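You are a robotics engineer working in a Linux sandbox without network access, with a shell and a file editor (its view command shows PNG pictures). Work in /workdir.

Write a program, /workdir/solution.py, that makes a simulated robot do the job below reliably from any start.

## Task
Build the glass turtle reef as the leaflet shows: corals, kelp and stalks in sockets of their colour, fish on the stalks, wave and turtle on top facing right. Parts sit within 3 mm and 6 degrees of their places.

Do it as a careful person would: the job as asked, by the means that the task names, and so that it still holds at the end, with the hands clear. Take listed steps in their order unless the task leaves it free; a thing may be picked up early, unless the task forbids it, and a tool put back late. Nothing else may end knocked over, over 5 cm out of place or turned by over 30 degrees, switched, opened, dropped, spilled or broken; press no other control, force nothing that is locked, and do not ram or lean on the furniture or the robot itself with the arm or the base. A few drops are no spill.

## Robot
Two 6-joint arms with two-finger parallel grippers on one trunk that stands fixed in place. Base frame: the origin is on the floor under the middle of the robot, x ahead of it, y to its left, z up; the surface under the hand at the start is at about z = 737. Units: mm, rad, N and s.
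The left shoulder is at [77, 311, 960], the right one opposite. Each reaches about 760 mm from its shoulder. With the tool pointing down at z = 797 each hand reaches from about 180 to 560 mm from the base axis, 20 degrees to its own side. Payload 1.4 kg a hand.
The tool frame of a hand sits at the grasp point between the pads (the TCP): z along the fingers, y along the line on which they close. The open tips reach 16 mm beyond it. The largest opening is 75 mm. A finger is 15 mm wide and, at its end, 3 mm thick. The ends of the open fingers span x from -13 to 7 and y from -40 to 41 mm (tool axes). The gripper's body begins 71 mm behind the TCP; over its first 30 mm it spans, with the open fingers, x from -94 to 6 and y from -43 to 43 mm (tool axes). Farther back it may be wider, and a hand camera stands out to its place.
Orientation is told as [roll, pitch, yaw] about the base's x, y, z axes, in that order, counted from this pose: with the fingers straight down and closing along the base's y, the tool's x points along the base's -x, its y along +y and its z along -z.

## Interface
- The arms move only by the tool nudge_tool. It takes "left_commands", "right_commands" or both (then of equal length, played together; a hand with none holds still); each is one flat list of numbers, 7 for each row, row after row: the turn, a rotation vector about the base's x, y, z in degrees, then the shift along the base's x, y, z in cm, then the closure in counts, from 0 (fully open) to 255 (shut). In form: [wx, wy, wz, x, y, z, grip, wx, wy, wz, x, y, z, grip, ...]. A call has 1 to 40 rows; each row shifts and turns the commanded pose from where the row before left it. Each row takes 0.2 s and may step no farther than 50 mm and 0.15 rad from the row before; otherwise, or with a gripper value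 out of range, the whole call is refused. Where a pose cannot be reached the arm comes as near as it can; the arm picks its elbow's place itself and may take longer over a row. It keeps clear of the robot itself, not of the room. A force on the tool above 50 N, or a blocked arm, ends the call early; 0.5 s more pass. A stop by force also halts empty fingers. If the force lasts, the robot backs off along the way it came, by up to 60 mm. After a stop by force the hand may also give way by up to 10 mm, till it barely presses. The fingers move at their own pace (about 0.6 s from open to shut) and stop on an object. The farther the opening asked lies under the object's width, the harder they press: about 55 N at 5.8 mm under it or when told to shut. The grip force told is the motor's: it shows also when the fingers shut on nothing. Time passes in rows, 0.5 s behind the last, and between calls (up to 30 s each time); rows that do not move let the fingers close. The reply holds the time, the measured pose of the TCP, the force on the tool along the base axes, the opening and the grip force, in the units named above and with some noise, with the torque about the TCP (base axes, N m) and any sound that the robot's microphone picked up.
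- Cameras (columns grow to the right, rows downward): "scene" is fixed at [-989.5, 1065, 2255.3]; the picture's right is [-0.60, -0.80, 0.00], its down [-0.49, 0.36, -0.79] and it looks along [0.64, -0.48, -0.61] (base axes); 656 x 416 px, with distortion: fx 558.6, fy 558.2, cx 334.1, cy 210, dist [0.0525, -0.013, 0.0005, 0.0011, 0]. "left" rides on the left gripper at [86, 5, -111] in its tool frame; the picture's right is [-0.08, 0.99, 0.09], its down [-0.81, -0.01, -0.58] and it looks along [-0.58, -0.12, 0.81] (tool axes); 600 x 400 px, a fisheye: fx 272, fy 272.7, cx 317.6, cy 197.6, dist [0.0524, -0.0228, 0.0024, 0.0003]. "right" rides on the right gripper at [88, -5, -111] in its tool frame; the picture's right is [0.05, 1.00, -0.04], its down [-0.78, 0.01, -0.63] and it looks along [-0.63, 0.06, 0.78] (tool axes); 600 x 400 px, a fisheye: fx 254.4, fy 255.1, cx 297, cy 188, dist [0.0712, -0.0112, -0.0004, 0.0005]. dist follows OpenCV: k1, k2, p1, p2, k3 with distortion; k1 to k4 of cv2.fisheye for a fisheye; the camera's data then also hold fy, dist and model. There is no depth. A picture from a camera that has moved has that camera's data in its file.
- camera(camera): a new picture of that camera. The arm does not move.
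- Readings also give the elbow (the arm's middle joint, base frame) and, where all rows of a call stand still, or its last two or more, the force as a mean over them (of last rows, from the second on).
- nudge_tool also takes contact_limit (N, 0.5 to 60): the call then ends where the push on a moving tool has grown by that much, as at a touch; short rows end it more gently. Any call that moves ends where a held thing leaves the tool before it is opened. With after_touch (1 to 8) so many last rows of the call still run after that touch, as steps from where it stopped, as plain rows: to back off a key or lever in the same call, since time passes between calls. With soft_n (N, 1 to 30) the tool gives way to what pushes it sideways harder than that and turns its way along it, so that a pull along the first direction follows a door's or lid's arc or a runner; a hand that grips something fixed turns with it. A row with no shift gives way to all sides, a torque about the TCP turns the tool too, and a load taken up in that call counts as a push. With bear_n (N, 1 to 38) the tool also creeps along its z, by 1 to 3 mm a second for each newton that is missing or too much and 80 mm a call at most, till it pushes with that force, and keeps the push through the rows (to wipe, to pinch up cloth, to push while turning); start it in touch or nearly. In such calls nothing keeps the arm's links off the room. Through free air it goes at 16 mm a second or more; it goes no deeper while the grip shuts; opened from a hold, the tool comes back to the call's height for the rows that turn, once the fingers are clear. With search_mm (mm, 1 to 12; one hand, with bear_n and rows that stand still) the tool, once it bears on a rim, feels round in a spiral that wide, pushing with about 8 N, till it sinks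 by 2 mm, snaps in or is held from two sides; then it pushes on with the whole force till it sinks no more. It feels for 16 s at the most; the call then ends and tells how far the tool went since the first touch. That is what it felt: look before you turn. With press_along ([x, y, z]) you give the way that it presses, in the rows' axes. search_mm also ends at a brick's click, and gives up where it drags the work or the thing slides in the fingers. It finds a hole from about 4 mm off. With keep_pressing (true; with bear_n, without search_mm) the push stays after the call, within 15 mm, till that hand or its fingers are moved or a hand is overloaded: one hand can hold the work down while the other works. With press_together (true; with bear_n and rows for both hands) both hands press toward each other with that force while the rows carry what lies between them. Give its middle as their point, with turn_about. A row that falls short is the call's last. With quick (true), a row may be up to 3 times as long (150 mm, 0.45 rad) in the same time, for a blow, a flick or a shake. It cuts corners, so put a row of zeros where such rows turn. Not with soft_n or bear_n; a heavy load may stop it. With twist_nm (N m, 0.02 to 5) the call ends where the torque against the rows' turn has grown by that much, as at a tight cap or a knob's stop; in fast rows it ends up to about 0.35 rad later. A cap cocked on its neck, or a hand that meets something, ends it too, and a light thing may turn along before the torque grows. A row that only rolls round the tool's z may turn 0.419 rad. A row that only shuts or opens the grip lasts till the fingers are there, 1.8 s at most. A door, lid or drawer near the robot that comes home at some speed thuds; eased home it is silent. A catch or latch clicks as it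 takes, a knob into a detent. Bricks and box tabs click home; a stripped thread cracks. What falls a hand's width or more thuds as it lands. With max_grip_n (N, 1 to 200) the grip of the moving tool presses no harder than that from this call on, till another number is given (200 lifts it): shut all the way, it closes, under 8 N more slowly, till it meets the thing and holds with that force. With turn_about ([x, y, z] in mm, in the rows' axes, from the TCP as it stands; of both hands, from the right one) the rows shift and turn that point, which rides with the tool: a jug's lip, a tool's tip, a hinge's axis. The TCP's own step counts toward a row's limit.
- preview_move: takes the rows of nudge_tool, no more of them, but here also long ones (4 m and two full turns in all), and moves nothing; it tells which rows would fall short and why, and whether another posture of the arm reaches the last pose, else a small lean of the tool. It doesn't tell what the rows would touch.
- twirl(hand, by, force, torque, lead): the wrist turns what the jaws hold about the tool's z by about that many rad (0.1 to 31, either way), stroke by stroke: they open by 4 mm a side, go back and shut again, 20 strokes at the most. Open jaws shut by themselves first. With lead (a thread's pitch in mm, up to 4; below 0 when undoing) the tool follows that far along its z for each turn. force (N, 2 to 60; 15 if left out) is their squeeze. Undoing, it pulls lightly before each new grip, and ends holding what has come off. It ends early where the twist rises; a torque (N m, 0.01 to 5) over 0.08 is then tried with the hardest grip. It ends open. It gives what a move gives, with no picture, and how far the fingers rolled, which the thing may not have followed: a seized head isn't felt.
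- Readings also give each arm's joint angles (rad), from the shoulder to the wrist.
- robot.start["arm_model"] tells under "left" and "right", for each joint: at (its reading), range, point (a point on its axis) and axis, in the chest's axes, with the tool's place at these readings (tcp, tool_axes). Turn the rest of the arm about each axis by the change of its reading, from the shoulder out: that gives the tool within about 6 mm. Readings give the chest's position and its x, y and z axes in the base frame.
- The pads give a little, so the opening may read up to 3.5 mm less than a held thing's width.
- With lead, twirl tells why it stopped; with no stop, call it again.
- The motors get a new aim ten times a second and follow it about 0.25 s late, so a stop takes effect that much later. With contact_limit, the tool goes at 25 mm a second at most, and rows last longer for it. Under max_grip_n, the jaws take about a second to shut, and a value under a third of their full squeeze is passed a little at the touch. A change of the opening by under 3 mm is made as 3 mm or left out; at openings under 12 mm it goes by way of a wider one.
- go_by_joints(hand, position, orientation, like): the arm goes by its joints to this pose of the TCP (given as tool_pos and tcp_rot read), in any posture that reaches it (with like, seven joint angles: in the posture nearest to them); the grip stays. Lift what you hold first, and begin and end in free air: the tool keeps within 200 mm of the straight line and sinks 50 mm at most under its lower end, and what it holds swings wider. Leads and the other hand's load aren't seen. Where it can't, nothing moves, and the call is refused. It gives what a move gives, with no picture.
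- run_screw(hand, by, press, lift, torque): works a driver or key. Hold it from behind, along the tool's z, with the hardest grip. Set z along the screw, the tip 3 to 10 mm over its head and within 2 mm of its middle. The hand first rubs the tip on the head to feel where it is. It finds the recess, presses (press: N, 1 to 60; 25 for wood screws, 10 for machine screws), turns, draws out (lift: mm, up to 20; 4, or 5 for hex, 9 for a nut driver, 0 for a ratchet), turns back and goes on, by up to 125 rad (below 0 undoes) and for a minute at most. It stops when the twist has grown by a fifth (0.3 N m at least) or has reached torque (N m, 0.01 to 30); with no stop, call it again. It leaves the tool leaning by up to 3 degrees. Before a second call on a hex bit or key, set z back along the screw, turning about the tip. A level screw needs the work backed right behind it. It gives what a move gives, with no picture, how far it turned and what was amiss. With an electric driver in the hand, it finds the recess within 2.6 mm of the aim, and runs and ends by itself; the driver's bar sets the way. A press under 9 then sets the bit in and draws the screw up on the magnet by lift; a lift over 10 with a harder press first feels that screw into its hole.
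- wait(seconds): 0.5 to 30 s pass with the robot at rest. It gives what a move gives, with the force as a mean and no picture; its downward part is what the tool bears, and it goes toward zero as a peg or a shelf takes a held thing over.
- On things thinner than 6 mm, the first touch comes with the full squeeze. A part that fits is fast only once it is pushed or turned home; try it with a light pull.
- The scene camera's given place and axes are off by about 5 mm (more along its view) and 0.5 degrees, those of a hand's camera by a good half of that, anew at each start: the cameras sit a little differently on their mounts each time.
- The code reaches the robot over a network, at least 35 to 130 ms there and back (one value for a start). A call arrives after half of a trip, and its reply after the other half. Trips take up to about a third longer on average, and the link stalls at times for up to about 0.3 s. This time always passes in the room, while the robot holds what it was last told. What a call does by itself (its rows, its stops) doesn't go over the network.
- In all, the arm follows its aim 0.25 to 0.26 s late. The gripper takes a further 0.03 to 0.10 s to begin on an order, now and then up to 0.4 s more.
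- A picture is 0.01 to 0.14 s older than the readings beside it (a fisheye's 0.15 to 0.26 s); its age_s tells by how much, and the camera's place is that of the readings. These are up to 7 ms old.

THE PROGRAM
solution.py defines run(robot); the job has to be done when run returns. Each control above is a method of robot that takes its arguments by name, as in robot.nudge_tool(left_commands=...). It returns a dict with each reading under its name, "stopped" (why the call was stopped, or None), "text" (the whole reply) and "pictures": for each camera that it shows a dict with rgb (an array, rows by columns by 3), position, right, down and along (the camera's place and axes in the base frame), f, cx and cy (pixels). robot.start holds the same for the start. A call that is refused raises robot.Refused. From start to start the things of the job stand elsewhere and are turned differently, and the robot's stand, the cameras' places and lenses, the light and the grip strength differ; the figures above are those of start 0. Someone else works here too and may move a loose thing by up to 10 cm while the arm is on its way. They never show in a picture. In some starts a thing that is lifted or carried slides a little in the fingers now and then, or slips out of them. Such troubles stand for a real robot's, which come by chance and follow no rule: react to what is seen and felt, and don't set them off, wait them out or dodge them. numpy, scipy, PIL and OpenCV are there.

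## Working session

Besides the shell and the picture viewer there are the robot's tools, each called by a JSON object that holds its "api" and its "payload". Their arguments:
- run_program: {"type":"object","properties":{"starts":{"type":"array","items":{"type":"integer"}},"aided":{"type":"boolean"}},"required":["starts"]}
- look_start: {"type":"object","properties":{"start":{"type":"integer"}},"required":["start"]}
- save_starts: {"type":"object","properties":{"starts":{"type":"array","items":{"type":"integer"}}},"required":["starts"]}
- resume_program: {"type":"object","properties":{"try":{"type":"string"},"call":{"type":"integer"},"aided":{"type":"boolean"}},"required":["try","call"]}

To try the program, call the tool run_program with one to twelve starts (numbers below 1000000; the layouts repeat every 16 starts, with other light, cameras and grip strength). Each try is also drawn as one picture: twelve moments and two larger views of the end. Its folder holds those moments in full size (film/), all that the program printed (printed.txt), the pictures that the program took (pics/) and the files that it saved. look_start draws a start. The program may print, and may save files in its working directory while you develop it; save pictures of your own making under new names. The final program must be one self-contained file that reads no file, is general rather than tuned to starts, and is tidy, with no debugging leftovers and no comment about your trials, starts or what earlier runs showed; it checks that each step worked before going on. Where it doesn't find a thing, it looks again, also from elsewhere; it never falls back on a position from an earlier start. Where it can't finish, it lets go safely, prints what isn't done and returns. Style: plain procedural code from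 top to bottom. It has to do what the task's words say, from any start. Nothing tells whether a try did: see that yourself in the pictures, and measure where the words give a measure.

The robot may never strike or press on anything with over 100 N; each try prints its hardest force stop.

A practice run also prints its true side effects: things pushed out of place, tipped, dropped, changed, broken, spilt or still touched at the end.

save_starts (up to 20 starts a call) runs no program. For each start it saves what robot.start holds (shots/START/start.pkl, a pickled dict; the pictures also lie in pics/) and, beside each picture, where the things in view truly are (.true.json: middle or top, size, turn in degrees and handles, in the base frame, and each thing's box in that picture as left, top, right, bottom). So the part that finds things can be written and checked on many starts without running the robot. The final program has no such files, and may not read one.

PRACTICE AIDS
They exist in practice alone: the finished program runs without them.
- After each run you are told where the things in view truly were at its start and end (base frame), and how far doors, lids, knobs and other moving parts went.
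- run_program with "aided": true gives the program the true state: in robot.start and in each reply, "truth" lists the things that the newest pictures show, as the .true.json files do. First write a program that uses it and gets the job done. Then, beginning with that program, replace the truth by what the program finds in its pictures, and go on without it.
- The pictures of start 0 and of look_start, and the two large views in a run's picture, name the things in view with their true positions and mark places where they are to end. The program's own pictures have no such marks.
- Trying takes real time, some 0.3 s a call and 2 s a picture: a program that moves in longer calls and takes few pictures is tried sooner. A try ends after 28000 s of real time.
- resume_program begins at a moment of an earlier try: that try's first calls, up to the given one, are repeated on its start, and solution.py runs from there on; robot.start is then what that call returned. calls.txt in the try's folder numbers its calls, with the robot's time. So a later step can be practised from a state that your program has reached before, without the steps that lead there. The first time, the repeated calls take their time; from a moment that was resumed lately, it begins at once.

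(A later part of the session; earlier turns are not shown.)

```bash
cd /workdir; ls runs/004_start1 runs/004_start1/pics | head -30; cut -c1-330 runs/004_start1/printed.txt | head -100; head -5 runs/004_start1/calls.txt; python3 -c "
import pkgutil; print([m.name for m in pkgutil.iter_modules() if 'site-packages' in str(m.module_finder)])"
```

```text
runs/004_start1:
calls.txt
film
film.png
pics
printed.txt
solution.py

runs/004_start1/pics:
000_left.json
000_left.png
000_right.json
000_right.png
000_scene.json
000_scene.png
044_left.json
044_left.png
/workdir/runs/004_start1 3.13.15 (main, Aug  5 2026, 12:25:43) [GCC 15.3.0] ['Refused', 'start']
0.0 [299.0, 259.1, 979.2] [0.003, 0.0, -0.004] [-0.1, 0.3, 0.4] 75.0 [0.147, 0.052, 0.0, 1.777, 1.314, 1.574, 0.143] None ['scene', 'right', 'left']
1.0 [298.9, 259.3, 979.2] [0.005, 0.0, -0.002] [0.6, 0.4, 0.1] 75.0 [0.147, 0.052, 0.0, 1.777, 1.314, 1.576, 0.143] None []
0.5800139904022217
time_s: 1.0
left_tool_pos: [298.9, 259.3, 979.2]
left_tcp_rot: [0.005, 0.0, -0.002]
left_wrist_force: [0.6, 0.4, 0.1]
left_mean force: [-0.13, 0.29, 0.08]
left_wrist_torque: [0.01, 0.04, 0.02]
left_opening: 75.0
left_grasp_force: 0.0
left_joint angles: [0.147, 0.052, 0.0, 1.777, 1.314, 1.576, 0.143]
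left_elbow: [93.1, 294.9, 1224.1]
right_tool_pos: [269.1, -41.8, 979.7]
right_tcp_rot: [0.005, 0.002, 0.005]
right_wrist_force: [0.3, -0.2, -0.4]
right_mean force: [0.09, 0.14, -0.03]
right_wrist_torque: [-0.01, 0.02, -0.01]
right_opening: 75.0
right_grasp_force: 0.1
right_joint angles: [0.792, 0.346, 0.0, 1.421, 1.374, 1.566, 0.787]
right_elbow: [136.9, -222.0, 1208.1]
left joints allow a turn about the tool's z of: [2.269, -1.92]
chest position: [-0.1, -0.0, 960.1]
chest axes: [[1.0, 0.0, 0.0], [0.0, 1.0, 0.0], [0.0, 0.0, 1.0]]
dict_keys(['stopped', 'text', 'time_s', 'left_tool_pos', 'left_tcp_rot', 'left_wrist_force', 'left_mean force', 'left_wrist_torque', 'left_opening', 'left_grasp_force', 'left_joint angles', 'left_elbow', 'right_tool_pos', 'right_tcp_rot', 'right_wrist_force', 'right_mean force', 'right_wrist_torque', 'right_opening', 'right_gras
2.0 [298.9, 259.3, 979.2] [0.005, 0.0, -0.002] [0.3, 0.3, -0.5] 75.0 [0.147, 0.052, 0.0, 1.777, 1.314, 1.576, 0.143] None []
3.1 [318.5, 258.9, 979.2] [0.003, -0.003, 0.001] [-1.9, 0.3, -1.3] 75.0 [0.138, 0.124, 0.0, 1.696, 1.318, 1.576, 0.138] None []
4.1 [339.7, 258.7, 979.4] [0.003, -0.005, 0.0] [-2.0, -0.1, -0.3] 75.0 [0.129, 0.202, 0.0, 1.604, 1.33, 1.576, 0.129] None []
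5.1 [359.1, 258.6, 979.6] [0.003, -0.005, 0.0] [-2.0, 0.4, -0.3] 75.0 [0.122, 0.278, 0.0, 1.51, 1.351, 1.576, 0.122] None []
6.0 [359.2, 258.5, 979.7] [0.003, -0.005, 0.0] [0.5, -1.1, 0.7] 75.0 [0.122, 0.278, 0.0, 1.51, 1.349, 1.576, 0.122] None []
6.8 [358.4, 258.9, 979.2] [0.005, -0.003, 0.0] [2.4, -0.3, 1.6] 75.0 [0.122, 0.276, 0.0, 1.513, 1.349, 1.576, 0.122] None []
7.6 [356.9, 258.7, 978.2] [0.005, 0.0, 0.0] [1.7, 0.5, 0.9] 75.0 [0.122, 0.274, 0.0, 1.52, 1.349, 1.576, 0.122] None []
8.5 [356.0, 258.8, 978.8] [0.005, 0.0, 0.0] [0.9, -1.1, 0.7] 75.0 [0.122, 0.271, 0.0, 1.522, 1.349, 1.576, 0.122] None []
9.3 [354.6, 258.8, 978.4] [0.005, 0.002, -0.002] [1.3, -0.9, 0.3] 75.0 [0.124, 0.267, 0.0, 1.529, 1.349, 1.576, 0.122] None []
10.1 [353.6, 259.0, 978.9] [0.005, 0.002, -0.002] [1.9, 0.3, 0.3] 75.0 [0.124, 0.262, 0.0, 1.534, 1.349, 1.576, 0.122] None []
11.0 [351.8, 259.1, 978.4] [0.005, 0.004, -0.002] [1.8, -0.1, 0.2] 75.0 [0.124, 0.257, 0.0, 1.541, 1.347, 1.576, 0.122] None []
11.8 [351.7, 259.1, 978.8] [0.005, 0.004, -0.002] [2.6, -1.0, 0.4] 75.0 [0.124, 0.255, 0.0, 1.541, 1.349, 1.576, 0.122] None []
12.7 [350.3, 259.8, 978.4] [0.005, 0.005, 0.0] [1.4, 0.0, 0.1] 75.0 [0.122, 0.251, 0.0, 1.548, 1.347, 1.576, 0.122] None []
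13.5 [350.4, 260.5, 978.6] [0.005, 0.005, 0.002] [0.9, -0.6, -0.4] 75.0 [0.12, 0.251, 0.0, 1.548, 1.347, 1.576, 0.12] None []
14.3 [350.4, 261.6, 979.0] [0.005, 0.002, 0.002] [1.5, -0.3, 1.3] 75.0 [0.117, 0.25, 0.0, 1.548, 1.347, 1.576, 0.119] None []
15.2 [350.2, 263.1, 978.6] [0.005, 0.003, 0.002] [2.3, 0.2, 0.0] 75.0 [0.112, 0.25, 0.0, 1.55, 1.347, 1.576, 0.113] None []
16.0 [350.2, 263.8, 978.9] [0.005, 0.005, 0.002] [-0.5, 0.3, -1.8] 75.0 [0.11, 0.25, 0.0, 1.55, 1.347, 1.576, 0.112] None []
16.8 [350.4, 264.9, 978.9] [0.005, 0.002, 0.002] [1.5, -0.6, -0.2] 75.0 [0.106, 0.248, 0.0, 1.55, 1.346, 1.576, 0.108] None []
17.7 [350.3, 266.3, 978.9] [0.005, 0.004, 0.0] [1.8, 0.2, 0.2] 75.0 [0.103, 0.248, 0.0, 1.552, 1.346, 1.576, 0.105] None []
18.5 [350.4, 266.5, 978.8] [0.005, 0.004, 0.0] [0.8, -1.0, 0.7] 75.0 [0.103, 0.248, 0.0, 1.552, 1.346, 1.576, 0.103] None []
19.3 [350.4, 267.0, 977.8] [0.005, 0.004, 0.0] [1.5, 0.1, 1.5] 75.0 [0.101, 0.248, 0.0, 1.555, 1.342, 1.576, 0.101] None []
20.2 [350.4, 267.3, 976.9] [0.005, 0.004, 0.0] [2.3, -1.3, 0.9] 75.0 [0.101, 0.248, 0.0, 1.559, 1.339, 1.576, 0.101] None []
21.0 [350.9, 267.0, 976.4] [0.005, 0.002, 0.0] [1.3, -0.6, 0.2] 75.0 [0.101, 0.248, 0.0, 1.56, 1.337, 1.576, 0.101] None []
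21.8 [350.7, 267.1, 975.1] [0.005, 0.002, 0.0] [0.8, 0.0, 0.5] 75.0 [0.101, 0.248, 0.0, 1.566, 1.332, 1.576, 0.101] None []
22.7 [350.2, 266.9, 973.8] [0.005, 0.004, 0.0] [2.2, 0.0, 0.9] 75.0 [0.101, 0.248, 0.0, 1.571, 1.328, 1.576, 0.101] None []
23.5 [350.3, 267.4, 973.0] [0.005, 0.004, 0.0] [1.4, -1.1, 0.1] 75.0 [0.099, 0.248, 0.0, 1.574, 1.323, 1.576, 0.099] None []
24.3 [349.6, 267.0, 971.8] [0.005, 0.005, -0.001] [0.3, -0.5, 0.7] 75.0 [0.101, 0.246, 0.0, 1.581, 1.319, 1.576, 0.099] None []
25.2 [349.6, 267.4, 970.6] [0.005, 0.005, 0.0] [1.5, -1.2, 0.3] 75.0 [0.099, 0.246, 0.0, 1.587, 1.314, 1.576, 0.099] None []
26.0 [350.1, 267.1, 971.1] [0.005, 0.003, -0.001] [-1.1, 0.2, -0.5] 75.0 [0.101, 0.246, 0.0, 1.583, 1.316, 1.576, 0.099] None []
26.9 [350.9, 267.6, 972.3] [0.005, 0.0, 0.0] [0.0, -0.2, -0.8] 75.0 [0.099, 0.246, 0.0, 1.578, 1.318, 1.576, 0.099] None []
27.7 [351.3, 267.4, 972.6] [0.005, -0.002, -0.002] [-1.1, -0.4, -0.6] 75.0 [0.099, 0.246, 0.0, 1.576, 1.318, 1.576, 0.099] None []
28.5 [351.7, 266.9, 974.2] [0.005, -0.003, -0.002] [-1.1, 0.1, -0.3] 75.0 [0.101, 0.246, 0.0, 1.569, 1.323, 1.576, 0.099] None []
29.4 [351.8, 266.9, 974.9] [0.005, -0.003, -0.002] [-3.1, 0.2, -1.4] 75.0 [0.101, 0.246, 0.0, 1.567, 1.326, 1.576, 0.099] None []
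30.2 [351.3, 266.9, 975.9] [0.005, -0.002, -0.002] [-1.5, 0.5, -2.0] 75.0 [0.101, 0.246, 0.0, 1.564, 1.33, 1.576, 0.099] None []
31.0 [351.6, 267.1, 977.3] [0.005, -0.002, -0.002] [-0.5, -0.4, -0.9] 75.0 [0.099, 0.246, 0.0, 1.557, 1.335, 1.576, 0.099] None []
31.9 [351.6, 267.1, 977.3] [0.005, -0.002, -0.002] [-1.3, 0.1, -1.1] 75.0 [0.099, 0.246, 0.0, 1.557, 1.335, 1.576, 0.099] None []
19.159749746322632
taken
dict_keys(['stopped', 'text', 'taken', 'truth', 'pictures'])
19.879947423934937
{'position': array([ 265.6,  270.3, 1083.4]), 'right': array([ 0.1143,  0.9925, -0.0432]), 'down': array([ 0.8074, -0.0674,  0.5861]), 'along': array([ 0.5788, -0.1019, -0.8091]), 'f': 248.6, 'cx': 288.0, 'cy': 201.6, 'fy': 249.2, 'dist': array([ 0.082 , -0.0103,  0.001 ,  0.0002]), 'model': 'fisheye', 'age_s': 0.175}
[{'name': 'brain coral', 'centre': [506.0, -209.0, 781.0], 'size': [22.0, 22.0, 37.0], 'yaw': 161.0, 'tilt': 0, 'foot_top_z': [763.0, 800.0]}, {'name': 'anemone', 'centre': [501.0, 212.0, 783.0], 'size': [21.0, 21.0, 42.0], 'yaw': 122.0, 'tilt': 0, 'foot_top_z': [763.0, 804.0]}, {'name': 'tube sponge', 'centre': [505.0, -112.0, 
left hand would fall short: row 1 (row 1: joint 4 at its end (1 is at the shoulder); short by 406.0 mm and 0.0 rad; no clear posture reaches the last pose from here) dict_keys(['stopped', 'text', 'left hand would fall short', 'truth', 'pictures'])
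every row is in reach
time_s: 33.9
left_tool_pos: [351.6, 267.1, 977.3]
left_tcp_rot: [0.005, -0.002, -0.002]
left_wrist_force: [-0.3, -0.5, -0.6]
left_mean force: [-0.83, -0.15, -0.83]
left_wrist_torque: [0.01, -0.03, 0.03]
left_opening: 75.0
left_grasp_force: 0.1
left_joint angles: [0.099, 0.246, 0.0, 1.557, 1.335, 1.576, 0.099]
left_elbow: [144.0, 291.9, 1216.0]
right_tool_pos: [269.1, -41.9, 979.7]
right_tcp_rot: [0.005, 0.002, 0.005]
right_wrist_force: [-0.3, 0.2, 0.7]
right_mean force: [0.03, 0.0, -0.01]
right_wrist_torque: [0.02, -0.01, 0.01]
right_opening: 75.0
right_grasp_force: 0.1
right_joint angles: [0.792, 0.346, 0.0, 1.421, 1.374, 1.566, 0.787]
right_elbow: [136.9, -222.0, 1208.1]
chest position: [-0.1, -0.0, 960.1]
chest axes: [[1.0, 0.0, 0.0], [0.0, 1.0, 0.0], [0.0, 0.0, 1.0]]
1 1.0 s nudge_tool
2 2.0 s nudge_tool
3 3.1 s nudge_tool
4 4.1 s nudge_tool
5 5.1 s nudge_tool
['OpenGL', 'PIL', 'absl', 'etils', 'fsspec', 'glfw', 'importlib_resources', 'mujoco', 'numpy', 'scipy', 'typing_extensions', 'zipp']
```

```bash
cd /workdir; mkdir -p dev; cat > dev/base0.py <<'EOF'
import numpy as np, pickle, time, os, sys, cv2
from scipy.spatial.transform import Rotation as Rot
DOWN = np.diag([-1.0, 1.0, -1.0])
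S = {}
LOG = []
def rpy(r, p, y):
    return Rot.from_euler('xyz', [r, p, y], degrees=True).as_matrix() @ DOWN
def read_pose(r, h):
    return np.array(r[h+'_tool_pos']), Rot.from_euler('xyz', r[h+'_tcp_rot']).as_matrix() @ DOWN
def begin(robot):
    S['robot'] = robot; S['last'] = robot.start
    for h in ('left', 'right'):
        p, R = read_pose(robot.start, h)
        S[h] = dict(p=p, R=R, grip=0)
def go(h, p=None, R=None, grip=None, step=35., settle=1, **kw):
    a = S[h]
    p = a['p'] if p is None else np.array(p, float); R = a['R'] if R is None else R
    grip = a['grip'] if grip is None else grip
    w = Rot.from_matrix(R @ a['R'].T).as_rotvec(); d = p - a['p']
    n = int(max(1, np.ceil(np.linalg.norm(d)/step), np.ceil(np.linalg.norm(w)/0.13)))
    rows = (list(np.degrees(w)/n) + list(d/n/10) + [grip])*n + [0]*6*0 + ([0]*6+[grip])*settle
    r = S['robot'].nudge_tool(**{h+'_commands': [float(x) for x in rows]}, **kw)
    a.update(p=p, R=R, grip=grip); S['last'] = r
    pm, Rm = read_pose(r, h)
    e = np.linalg.norm(pm-p); er = np.degrees(Rot.from_matrix(Rm@R.T).magnitude())
    if r['stopped'] or e > 5 or er > 2: print('go', h, p, 'err', pm-p, er, r['stopped'], r[h+'_joint angles'])
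    return r
def snap(c, tag=''):
    r = S['robot'].camera(camera=c)
    LOG.append(dict(cam=c, tag=tag, pic=r['pictures'][c], truth=r.get('truth'), read={k: v for k, v in S['last'].items() if k not in ('pictures', 'text', 'truth')}, cmd={h: dict(S[h]) for h in ('left', 'right')}))
    return r['pictures'][c]
def dump():
    pickle.dump(dict(log=LOG, start=S['robot'].start), open('log.pkl', 'wb'))
EOF
cat dev/base0.py > solution.py; cat >> solution.py <<'EOF'
def run(robot):
    begin(robot)
    go('right', [280, -330, 1000], rpy(0,0,0))
    snap('scene')
    go('left', [500, 80, 1040], rpy(0,-65,-10)); snap('left', 'leaflet')
    go('left', [600, 120, 1040], rpy(0,-65,-10)); snap('left', 'leaflet')
    go('left', [600, 0, 1040], rpy(0,-65,-10)); snap('left', 'leaflet')
    go('left', [570, 120, 930], rpy(0,-65,-10)); snap('left', 'leaflet')
    go('left', [560, 0, 930], rpy(0,-65,-10)); snap('left', 'leaflet')
    go('left', [470, 50, 930], rpy(0,0,0)); snap('left', 'base')
    go('left', [500, 50, 860], rpy(0,0,0)); snap('left', 'base')
    go('left', [440, 50, 835], rpy(0,0,0)); snap('left', 'base')
    go('left', [390, 50, 810], rpy(0,0,0)); snap('left', 'base')
    go('left', [390, 50, 860], rpy(0,0,0))
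    go('left', [340, 100, 840], rpy(0,0,0)); snap('left', 'wave')
    go('left', [350, 0, 840], rpy(0,0,0)); snap('left', 'turtle')
    go('left', [320, 260, 840], rpy(0,0,0))
    go('left', [320, 260, 815], rpy(0,0,0)); snap('left', 'fish')
    go('left', [320, 260, 860], rpy(0,0,0))
    go('left', [420, 260, 860], rpy(0,0,0)); snap('left', 'rack')
    go('left', [500, 260, 860], rpy(0,0,0)); snap('left', 'rack')
    for g in (60,120,180,225,255):
        go('left', grip=g, settle=3); snap('left', 'grip%d'%g)
    go('left', [300, 300, 1000], rpy(0,0,0), grip=0)
    go('right', [400, -160, 900], rpy(0,0,0)); snap('right', 'rack')
    go('right', [480, -160, 850], rpy(0,0,0)); snap('right', 'rack')
    go('right', [330, -100, 900], rpy(0,-60,70)); snap('right', 'side')
    go('right', [310, -60, 900], rpy(0,-75,80)); snap('right', 'side')
    dump()
EOF
```

```text
(no output)
```

{"api": "run_program", "payload": {"starts": [1], "aided": true}}

```text
start 1: the program ran to its end; ended at 52 s after 52 calls; force stops 0; side effects: none; picture: runs/005_start1/film.png
truly, at the start (base frame, mm): brain coral middle [506.0, -209.0, 781.0], turned 161.0 degrees; anemone middle [501.0, 212.0, 783.0], turned 122.0 degrees; tube sponge middle [505.0, -112.0, 785.0], turned -31.0 degrees; fish stalk middle [444.0, -231.0, 788.0], turned 149.0 degrees; staghorn coral middle [437.0, 210.0, 786.0], turned -123.0 degrees; kelp frond middle [371.0, 308.0, 796.0], turned 36.0 degrees; tube sponge middle [372.0, 259.0, 785.0], turned 69.0 degrees; fish stalk middle [438.0, -87.0, 788.0], turned 49.0 degrees; staghorn coral middle [500.0, 309.0, 786.0], turned -28.0 degrees; kelp frond middle [372.0, 210.0, 796.0], turned 154.0 degrees; tube sponge middle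 [441.0, -162.0, 785.0], turned 26.0 degrees; fish stalk middle [376.0, -113.0, 791.0], turned 30.0 degrees; staghorn coral middle [436.0, 309.0, 786.0], turned 160.0 degrees; anemone middle [436.0, 260.0, 783.0], turned 40.0 degrees; brain coral middle [377.0, -211.0, 781.0], turned 28.0 degrees; little fish middle [302.0, 295.0, 778.0], turned -89.0 degrees
truly, at the end (base frame, mm): brain coral middle [506.0, -209.0, 781.0], turned 161.0 degrees; anemone middle [501.0, 212.0, 783.0], turned 122.0 degrees; tube sponge middle [505.0, -112.0, 785.0], turned -31.0 degrees; fish stalk middle [444.0, -231.0, 788.0], turned 149.0 degrees; staghorn coral middle [437.0, 210.0, 786.0], turned -123.0 degrees; kelp frond middle [371.0, 308.0, 796.0], turned 36.0 degrees; tube sponge middle [372.0, 259.0, 785.0], turned 69.0 degrees; fish stalk middle [438.0, -87.0, 788.0], turned 49.0 degrees; staghorn coral middle [500.0, 309.0, 786.0], turned -28.0 degrees; kelp frond middle [372.0, 210.0, 796.0], turned 154.0 degrees; tube sponge middle [441.0, -162.0, 785.0], turned 26.0 degrees; fish stalk middle [376.0, -113.0, 791.0], turned 30.0 degrees; staghorn coral middle [436.0, 309.0, 786.0], turned 160.0 degrees; anemone middle [436.0, 260.0, 783.0], turned 40.0 degrees; brain coral middle [377.0, -211.0, 781.0], turned 28.0 degrees; little fish middle [302.0, 295.0, 778.0], turned -89.0 degrees
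go left [470.  50. 930.] err [12.9 -5.4  0. ] 11.740041247694993 None [0.531, 1.072, 0.0, 0.384, 1.504, 1.656, 0.496]
go left [500.  50. 860.] err [12.6 -6.7  1.3] 11.654182590981526 None [0.503, 1.215, 0.0, 0.382, 1.358, 1.653, 0.476]
go left [440.  50. 835.] err [12.3 -6.7 -2.8] 11.167921945698293 None [0.562, 0.85, 0.0, 1.19, 0.925, 1.651, 0.525]
go left [390.  50. 810.] err [11.9 -6.  -1.3] 11.042794872474966 None [0.621, 0.717, 0.0, 1.525, 0.73, 1.662, 0.585]
go left [390.  50. 860.] err [12.2 -6.8 -2.6] 11.29401318620655 None [0.623, 0.649, 0.0, 1.436, 0.885, 1.662, 0.586]
go left [340. 100. 840.] err [11.8 -6.7 -1.7] 11.214473525170026 None [0.593, 0.429, 0.0, 1.866, 0.675, 1.662, 0.564]
go left [350.   0. 840.] err [11.7 -7.6  0.5] 11.49259718757132 None [0.771, 0.675, 0.0, 1.463, 0.841, 1.688, 0.735]
go left [320. 260. 840.] err [11.3 -6.3 -1.3] 11.184748680530058 None [0.157, 0.155, 0.0, 2.234, 0.559, 1.587, 0.136]
go left [320. 260. 815.] err [11.7 -6.3  0.4] 11.480578832375087 None [0.157, 0.209, 0.0, 2.281, 0.452, 1.587, 0.134]
go left [320. 260. 860.] err [12.4 -6.3 -2.3] 11.480578832375087 None [0.155, 0.113, 0.0, 2.196, 0.635, 1.587, 0.134]
go left [420. 260. 860.] err [11.3 -5.8 -0.3] 11.648870446631424 None [0.115, 0.449, 0.0, 1.744, 0.747, 1.578, 0.094]
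go left [500. 260. 860.] err [12.  -5.6 -0.4] 11.708339524232928 None [0.094, 0.757, 0.0, 1.244, 0.937, 1.574, 0.075]
go left [500. 260. 860.] err [12.1 -5.8 -0.6] 11.741702536413758 None [0.094, 0.759, 0.0, 1.243, 0.939, 1.571, 0.072]
go left [500. 260. 860.] err [12.4 -5.9 -0.8] 11.628117528830026 None [0.094, 0.761, 0.0, 1.239, 0.939, 1.571, 0.072]
go left [500. 260. 860.] err [12.1 -5.2 -0.7] 11.50124762097304 None [0.093, 0.761, 0.0, 1.239, 0.941, 1.571, 0.072]
go left [500. 260. 860.] err [12.3 -5.2 -0.3] 11.50124762097304 None [0.093, 0.763, 0.0, 1.234, 0.946, 1.571, 0.072]
go left [500. 260. 860.] err [11.6 -5.9 -1.1] 11.392237823025726 None [0.094, 0.761, 0.0, 1.241, 0.942, 1.573, 0.072]
go left [ 300.  300. 1000.] err [13.8 -6.8 -0.3] 11.700818708124634 None [0.017, -0.086, 0.0, 1.815, 1.21, 1.557, 0.002]
```

```bash
cd /workdir; cat > dev/mont.py <<'EOF'
import pickle,sys,cv2,numpy as np
def mont(ims,cols,out,scale=1.0):
    ims=[cv2.resize(i,None,fx=scale,fy=scale,interpolation=cv2.INTER_CUBIC if scale>1 else cv2.INTER_AREA) for i in ims]
    h=max(i.shape[0] for i in ims); w=max(i.shape[1] for i in ims)
    rows=(len(ims)+cols-1)//cols
    M=np.zeros((rows*h,cols*w,3),np.uint8)
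    for k,i in enumerate(ims):
        if i.ndim==2: i=np.dstack([i]*3)
        M[k//cols*h:k//cols*h+i.shape[0],k%cols*w:k%cols*w+i.shape[1]]=i
    cv2.imwrite(out,M[...,::-1])
if __name__=='__main__':
    L=pickle.load(open(sys.argv[1]+'/log.pkl','rb'))['log']
    idx=[int(x) for x in sys.argv[2].split(',')]
    ims=[]
    for k in idx:
        im=L[k]['pic']['rgb']
        if L[k]['cam']!='scene': im=im[::-1,::-1]
        im=im.copy(); cv2.putText(im,f"{k} {L[k]['tag']}",(5,15),0,0.5,(255,255,0),1); ims.append(im)
    mont(ims,int(sys.argv[3]),'tmp/v.png',float(sys.argv[4]))
EOF
python3 - <<'EOF'
import pickle,sys
sys.path.insert(0,'dev')
from mont import *
L=pickle.load(open('runs/005_start1/log.pkl','rb'))['log']
print([(k,l['tag']) for k,l in enumerate(L)])
T={}
for l in L:
    for t in l['truth'] or []:
        if t['name'] not in ('brain coral','anemone','tube sponge','fish stalk','staghorn coral','kelp frond'):
            t=dict(t); t.pop('box',None); T[str(t)]=1
for t in T: print(t)
EOF
head -3 runs/005_start1/printed.txt; python3 dev/mont.py runs/005_start1 2,3,4,5 2 1.5
```

```text
[(0, ''), (1, 'leaflet'), (2, 'leaflet'), (3, 'leaflet'), (4, 'leaflet'), (5, 'leaflet'), (6, 'base'), (7, 'base'), (8, 'base'), (9, 'base'), (10, 'wave'), (11, 'turtle'), (12, 'fish'), (13, 'rack'), (14, 'rack'), (15, 'grip60'), (16, 'grip120'), (17, 'grip180'), (18, 'grip225'), (19, 'grip255'), (20, 'rack'), (21, 'rack'), (22, 'side'), (23, 'side')]
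{'name': 'little fish', 'centre': [302.0, 295.0, 778.0], 'size': [33.0, 14.0, 25.0], 'yaw': -89.0, 'tilt': 0, 'foot_top_z': [765.0, 790.0]}
go left [470.  50. 930.] err [12.9 -5.4  0. ] 11.740041247694993 None [0.531, 1.072, 0.0, 0.384, 1.504, 1.656, 0.496]
go left [500.  50. 860.] err [12.6 -6.7  1.3] 11.654182590981526 None [0.503, 1.215, 0.0, 0.382, 1.358, 1.653, 0.476]
go left [440.  50. 835.] err [12.3 -6.7 -2.8] 11.167921945698293 None [0.562, 0.85, 0.0, 1.19, 0.925, 1.651, 0.525]
```

View /workdir/tmp/v.png

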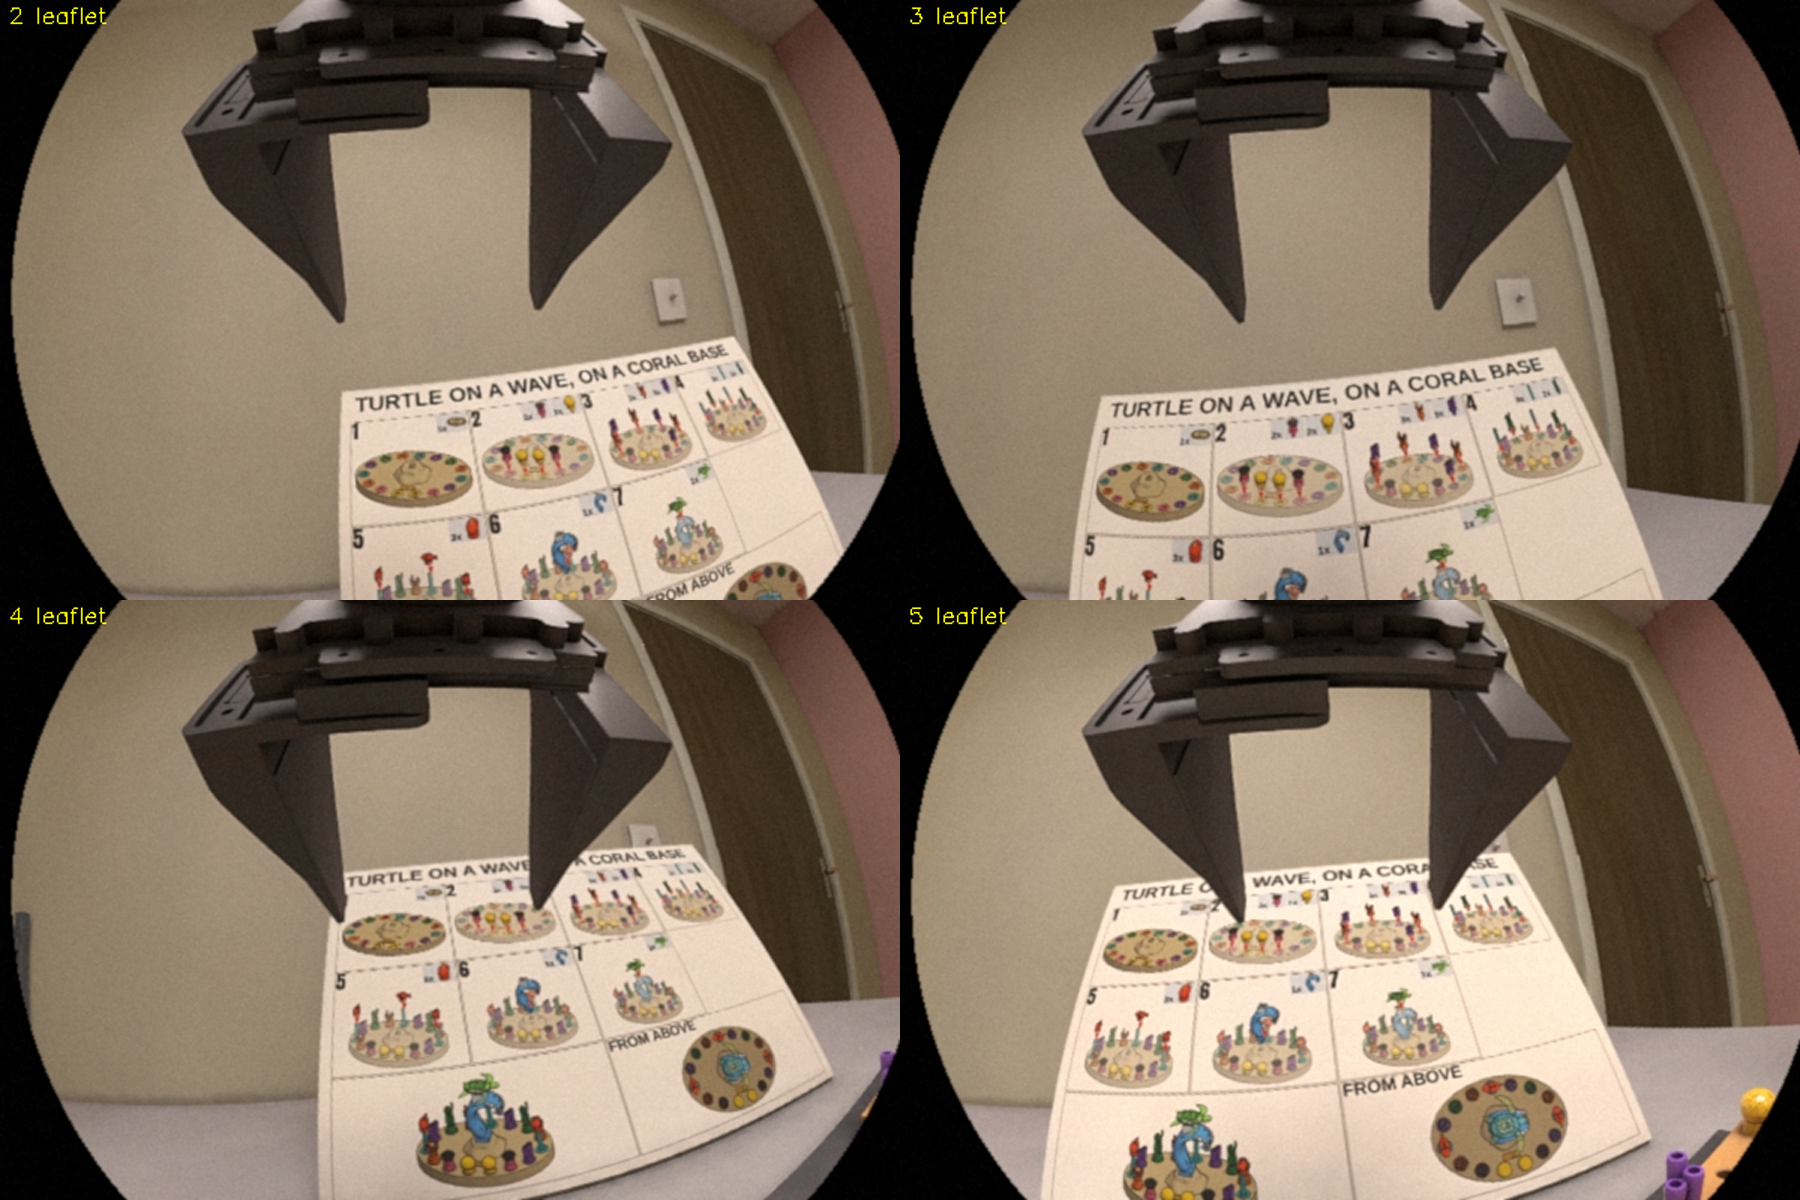

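```bash
cd /workdir; python3 dev/mont.py runs/005_start1 7,8,10,11,12,13 2 1.5; cp tmp/v.png tmp/v2.png;  python3 dev/mont.py runs/005_start1 14,17,19,21,22,23 2 1.5
```

```text
(no output)
```

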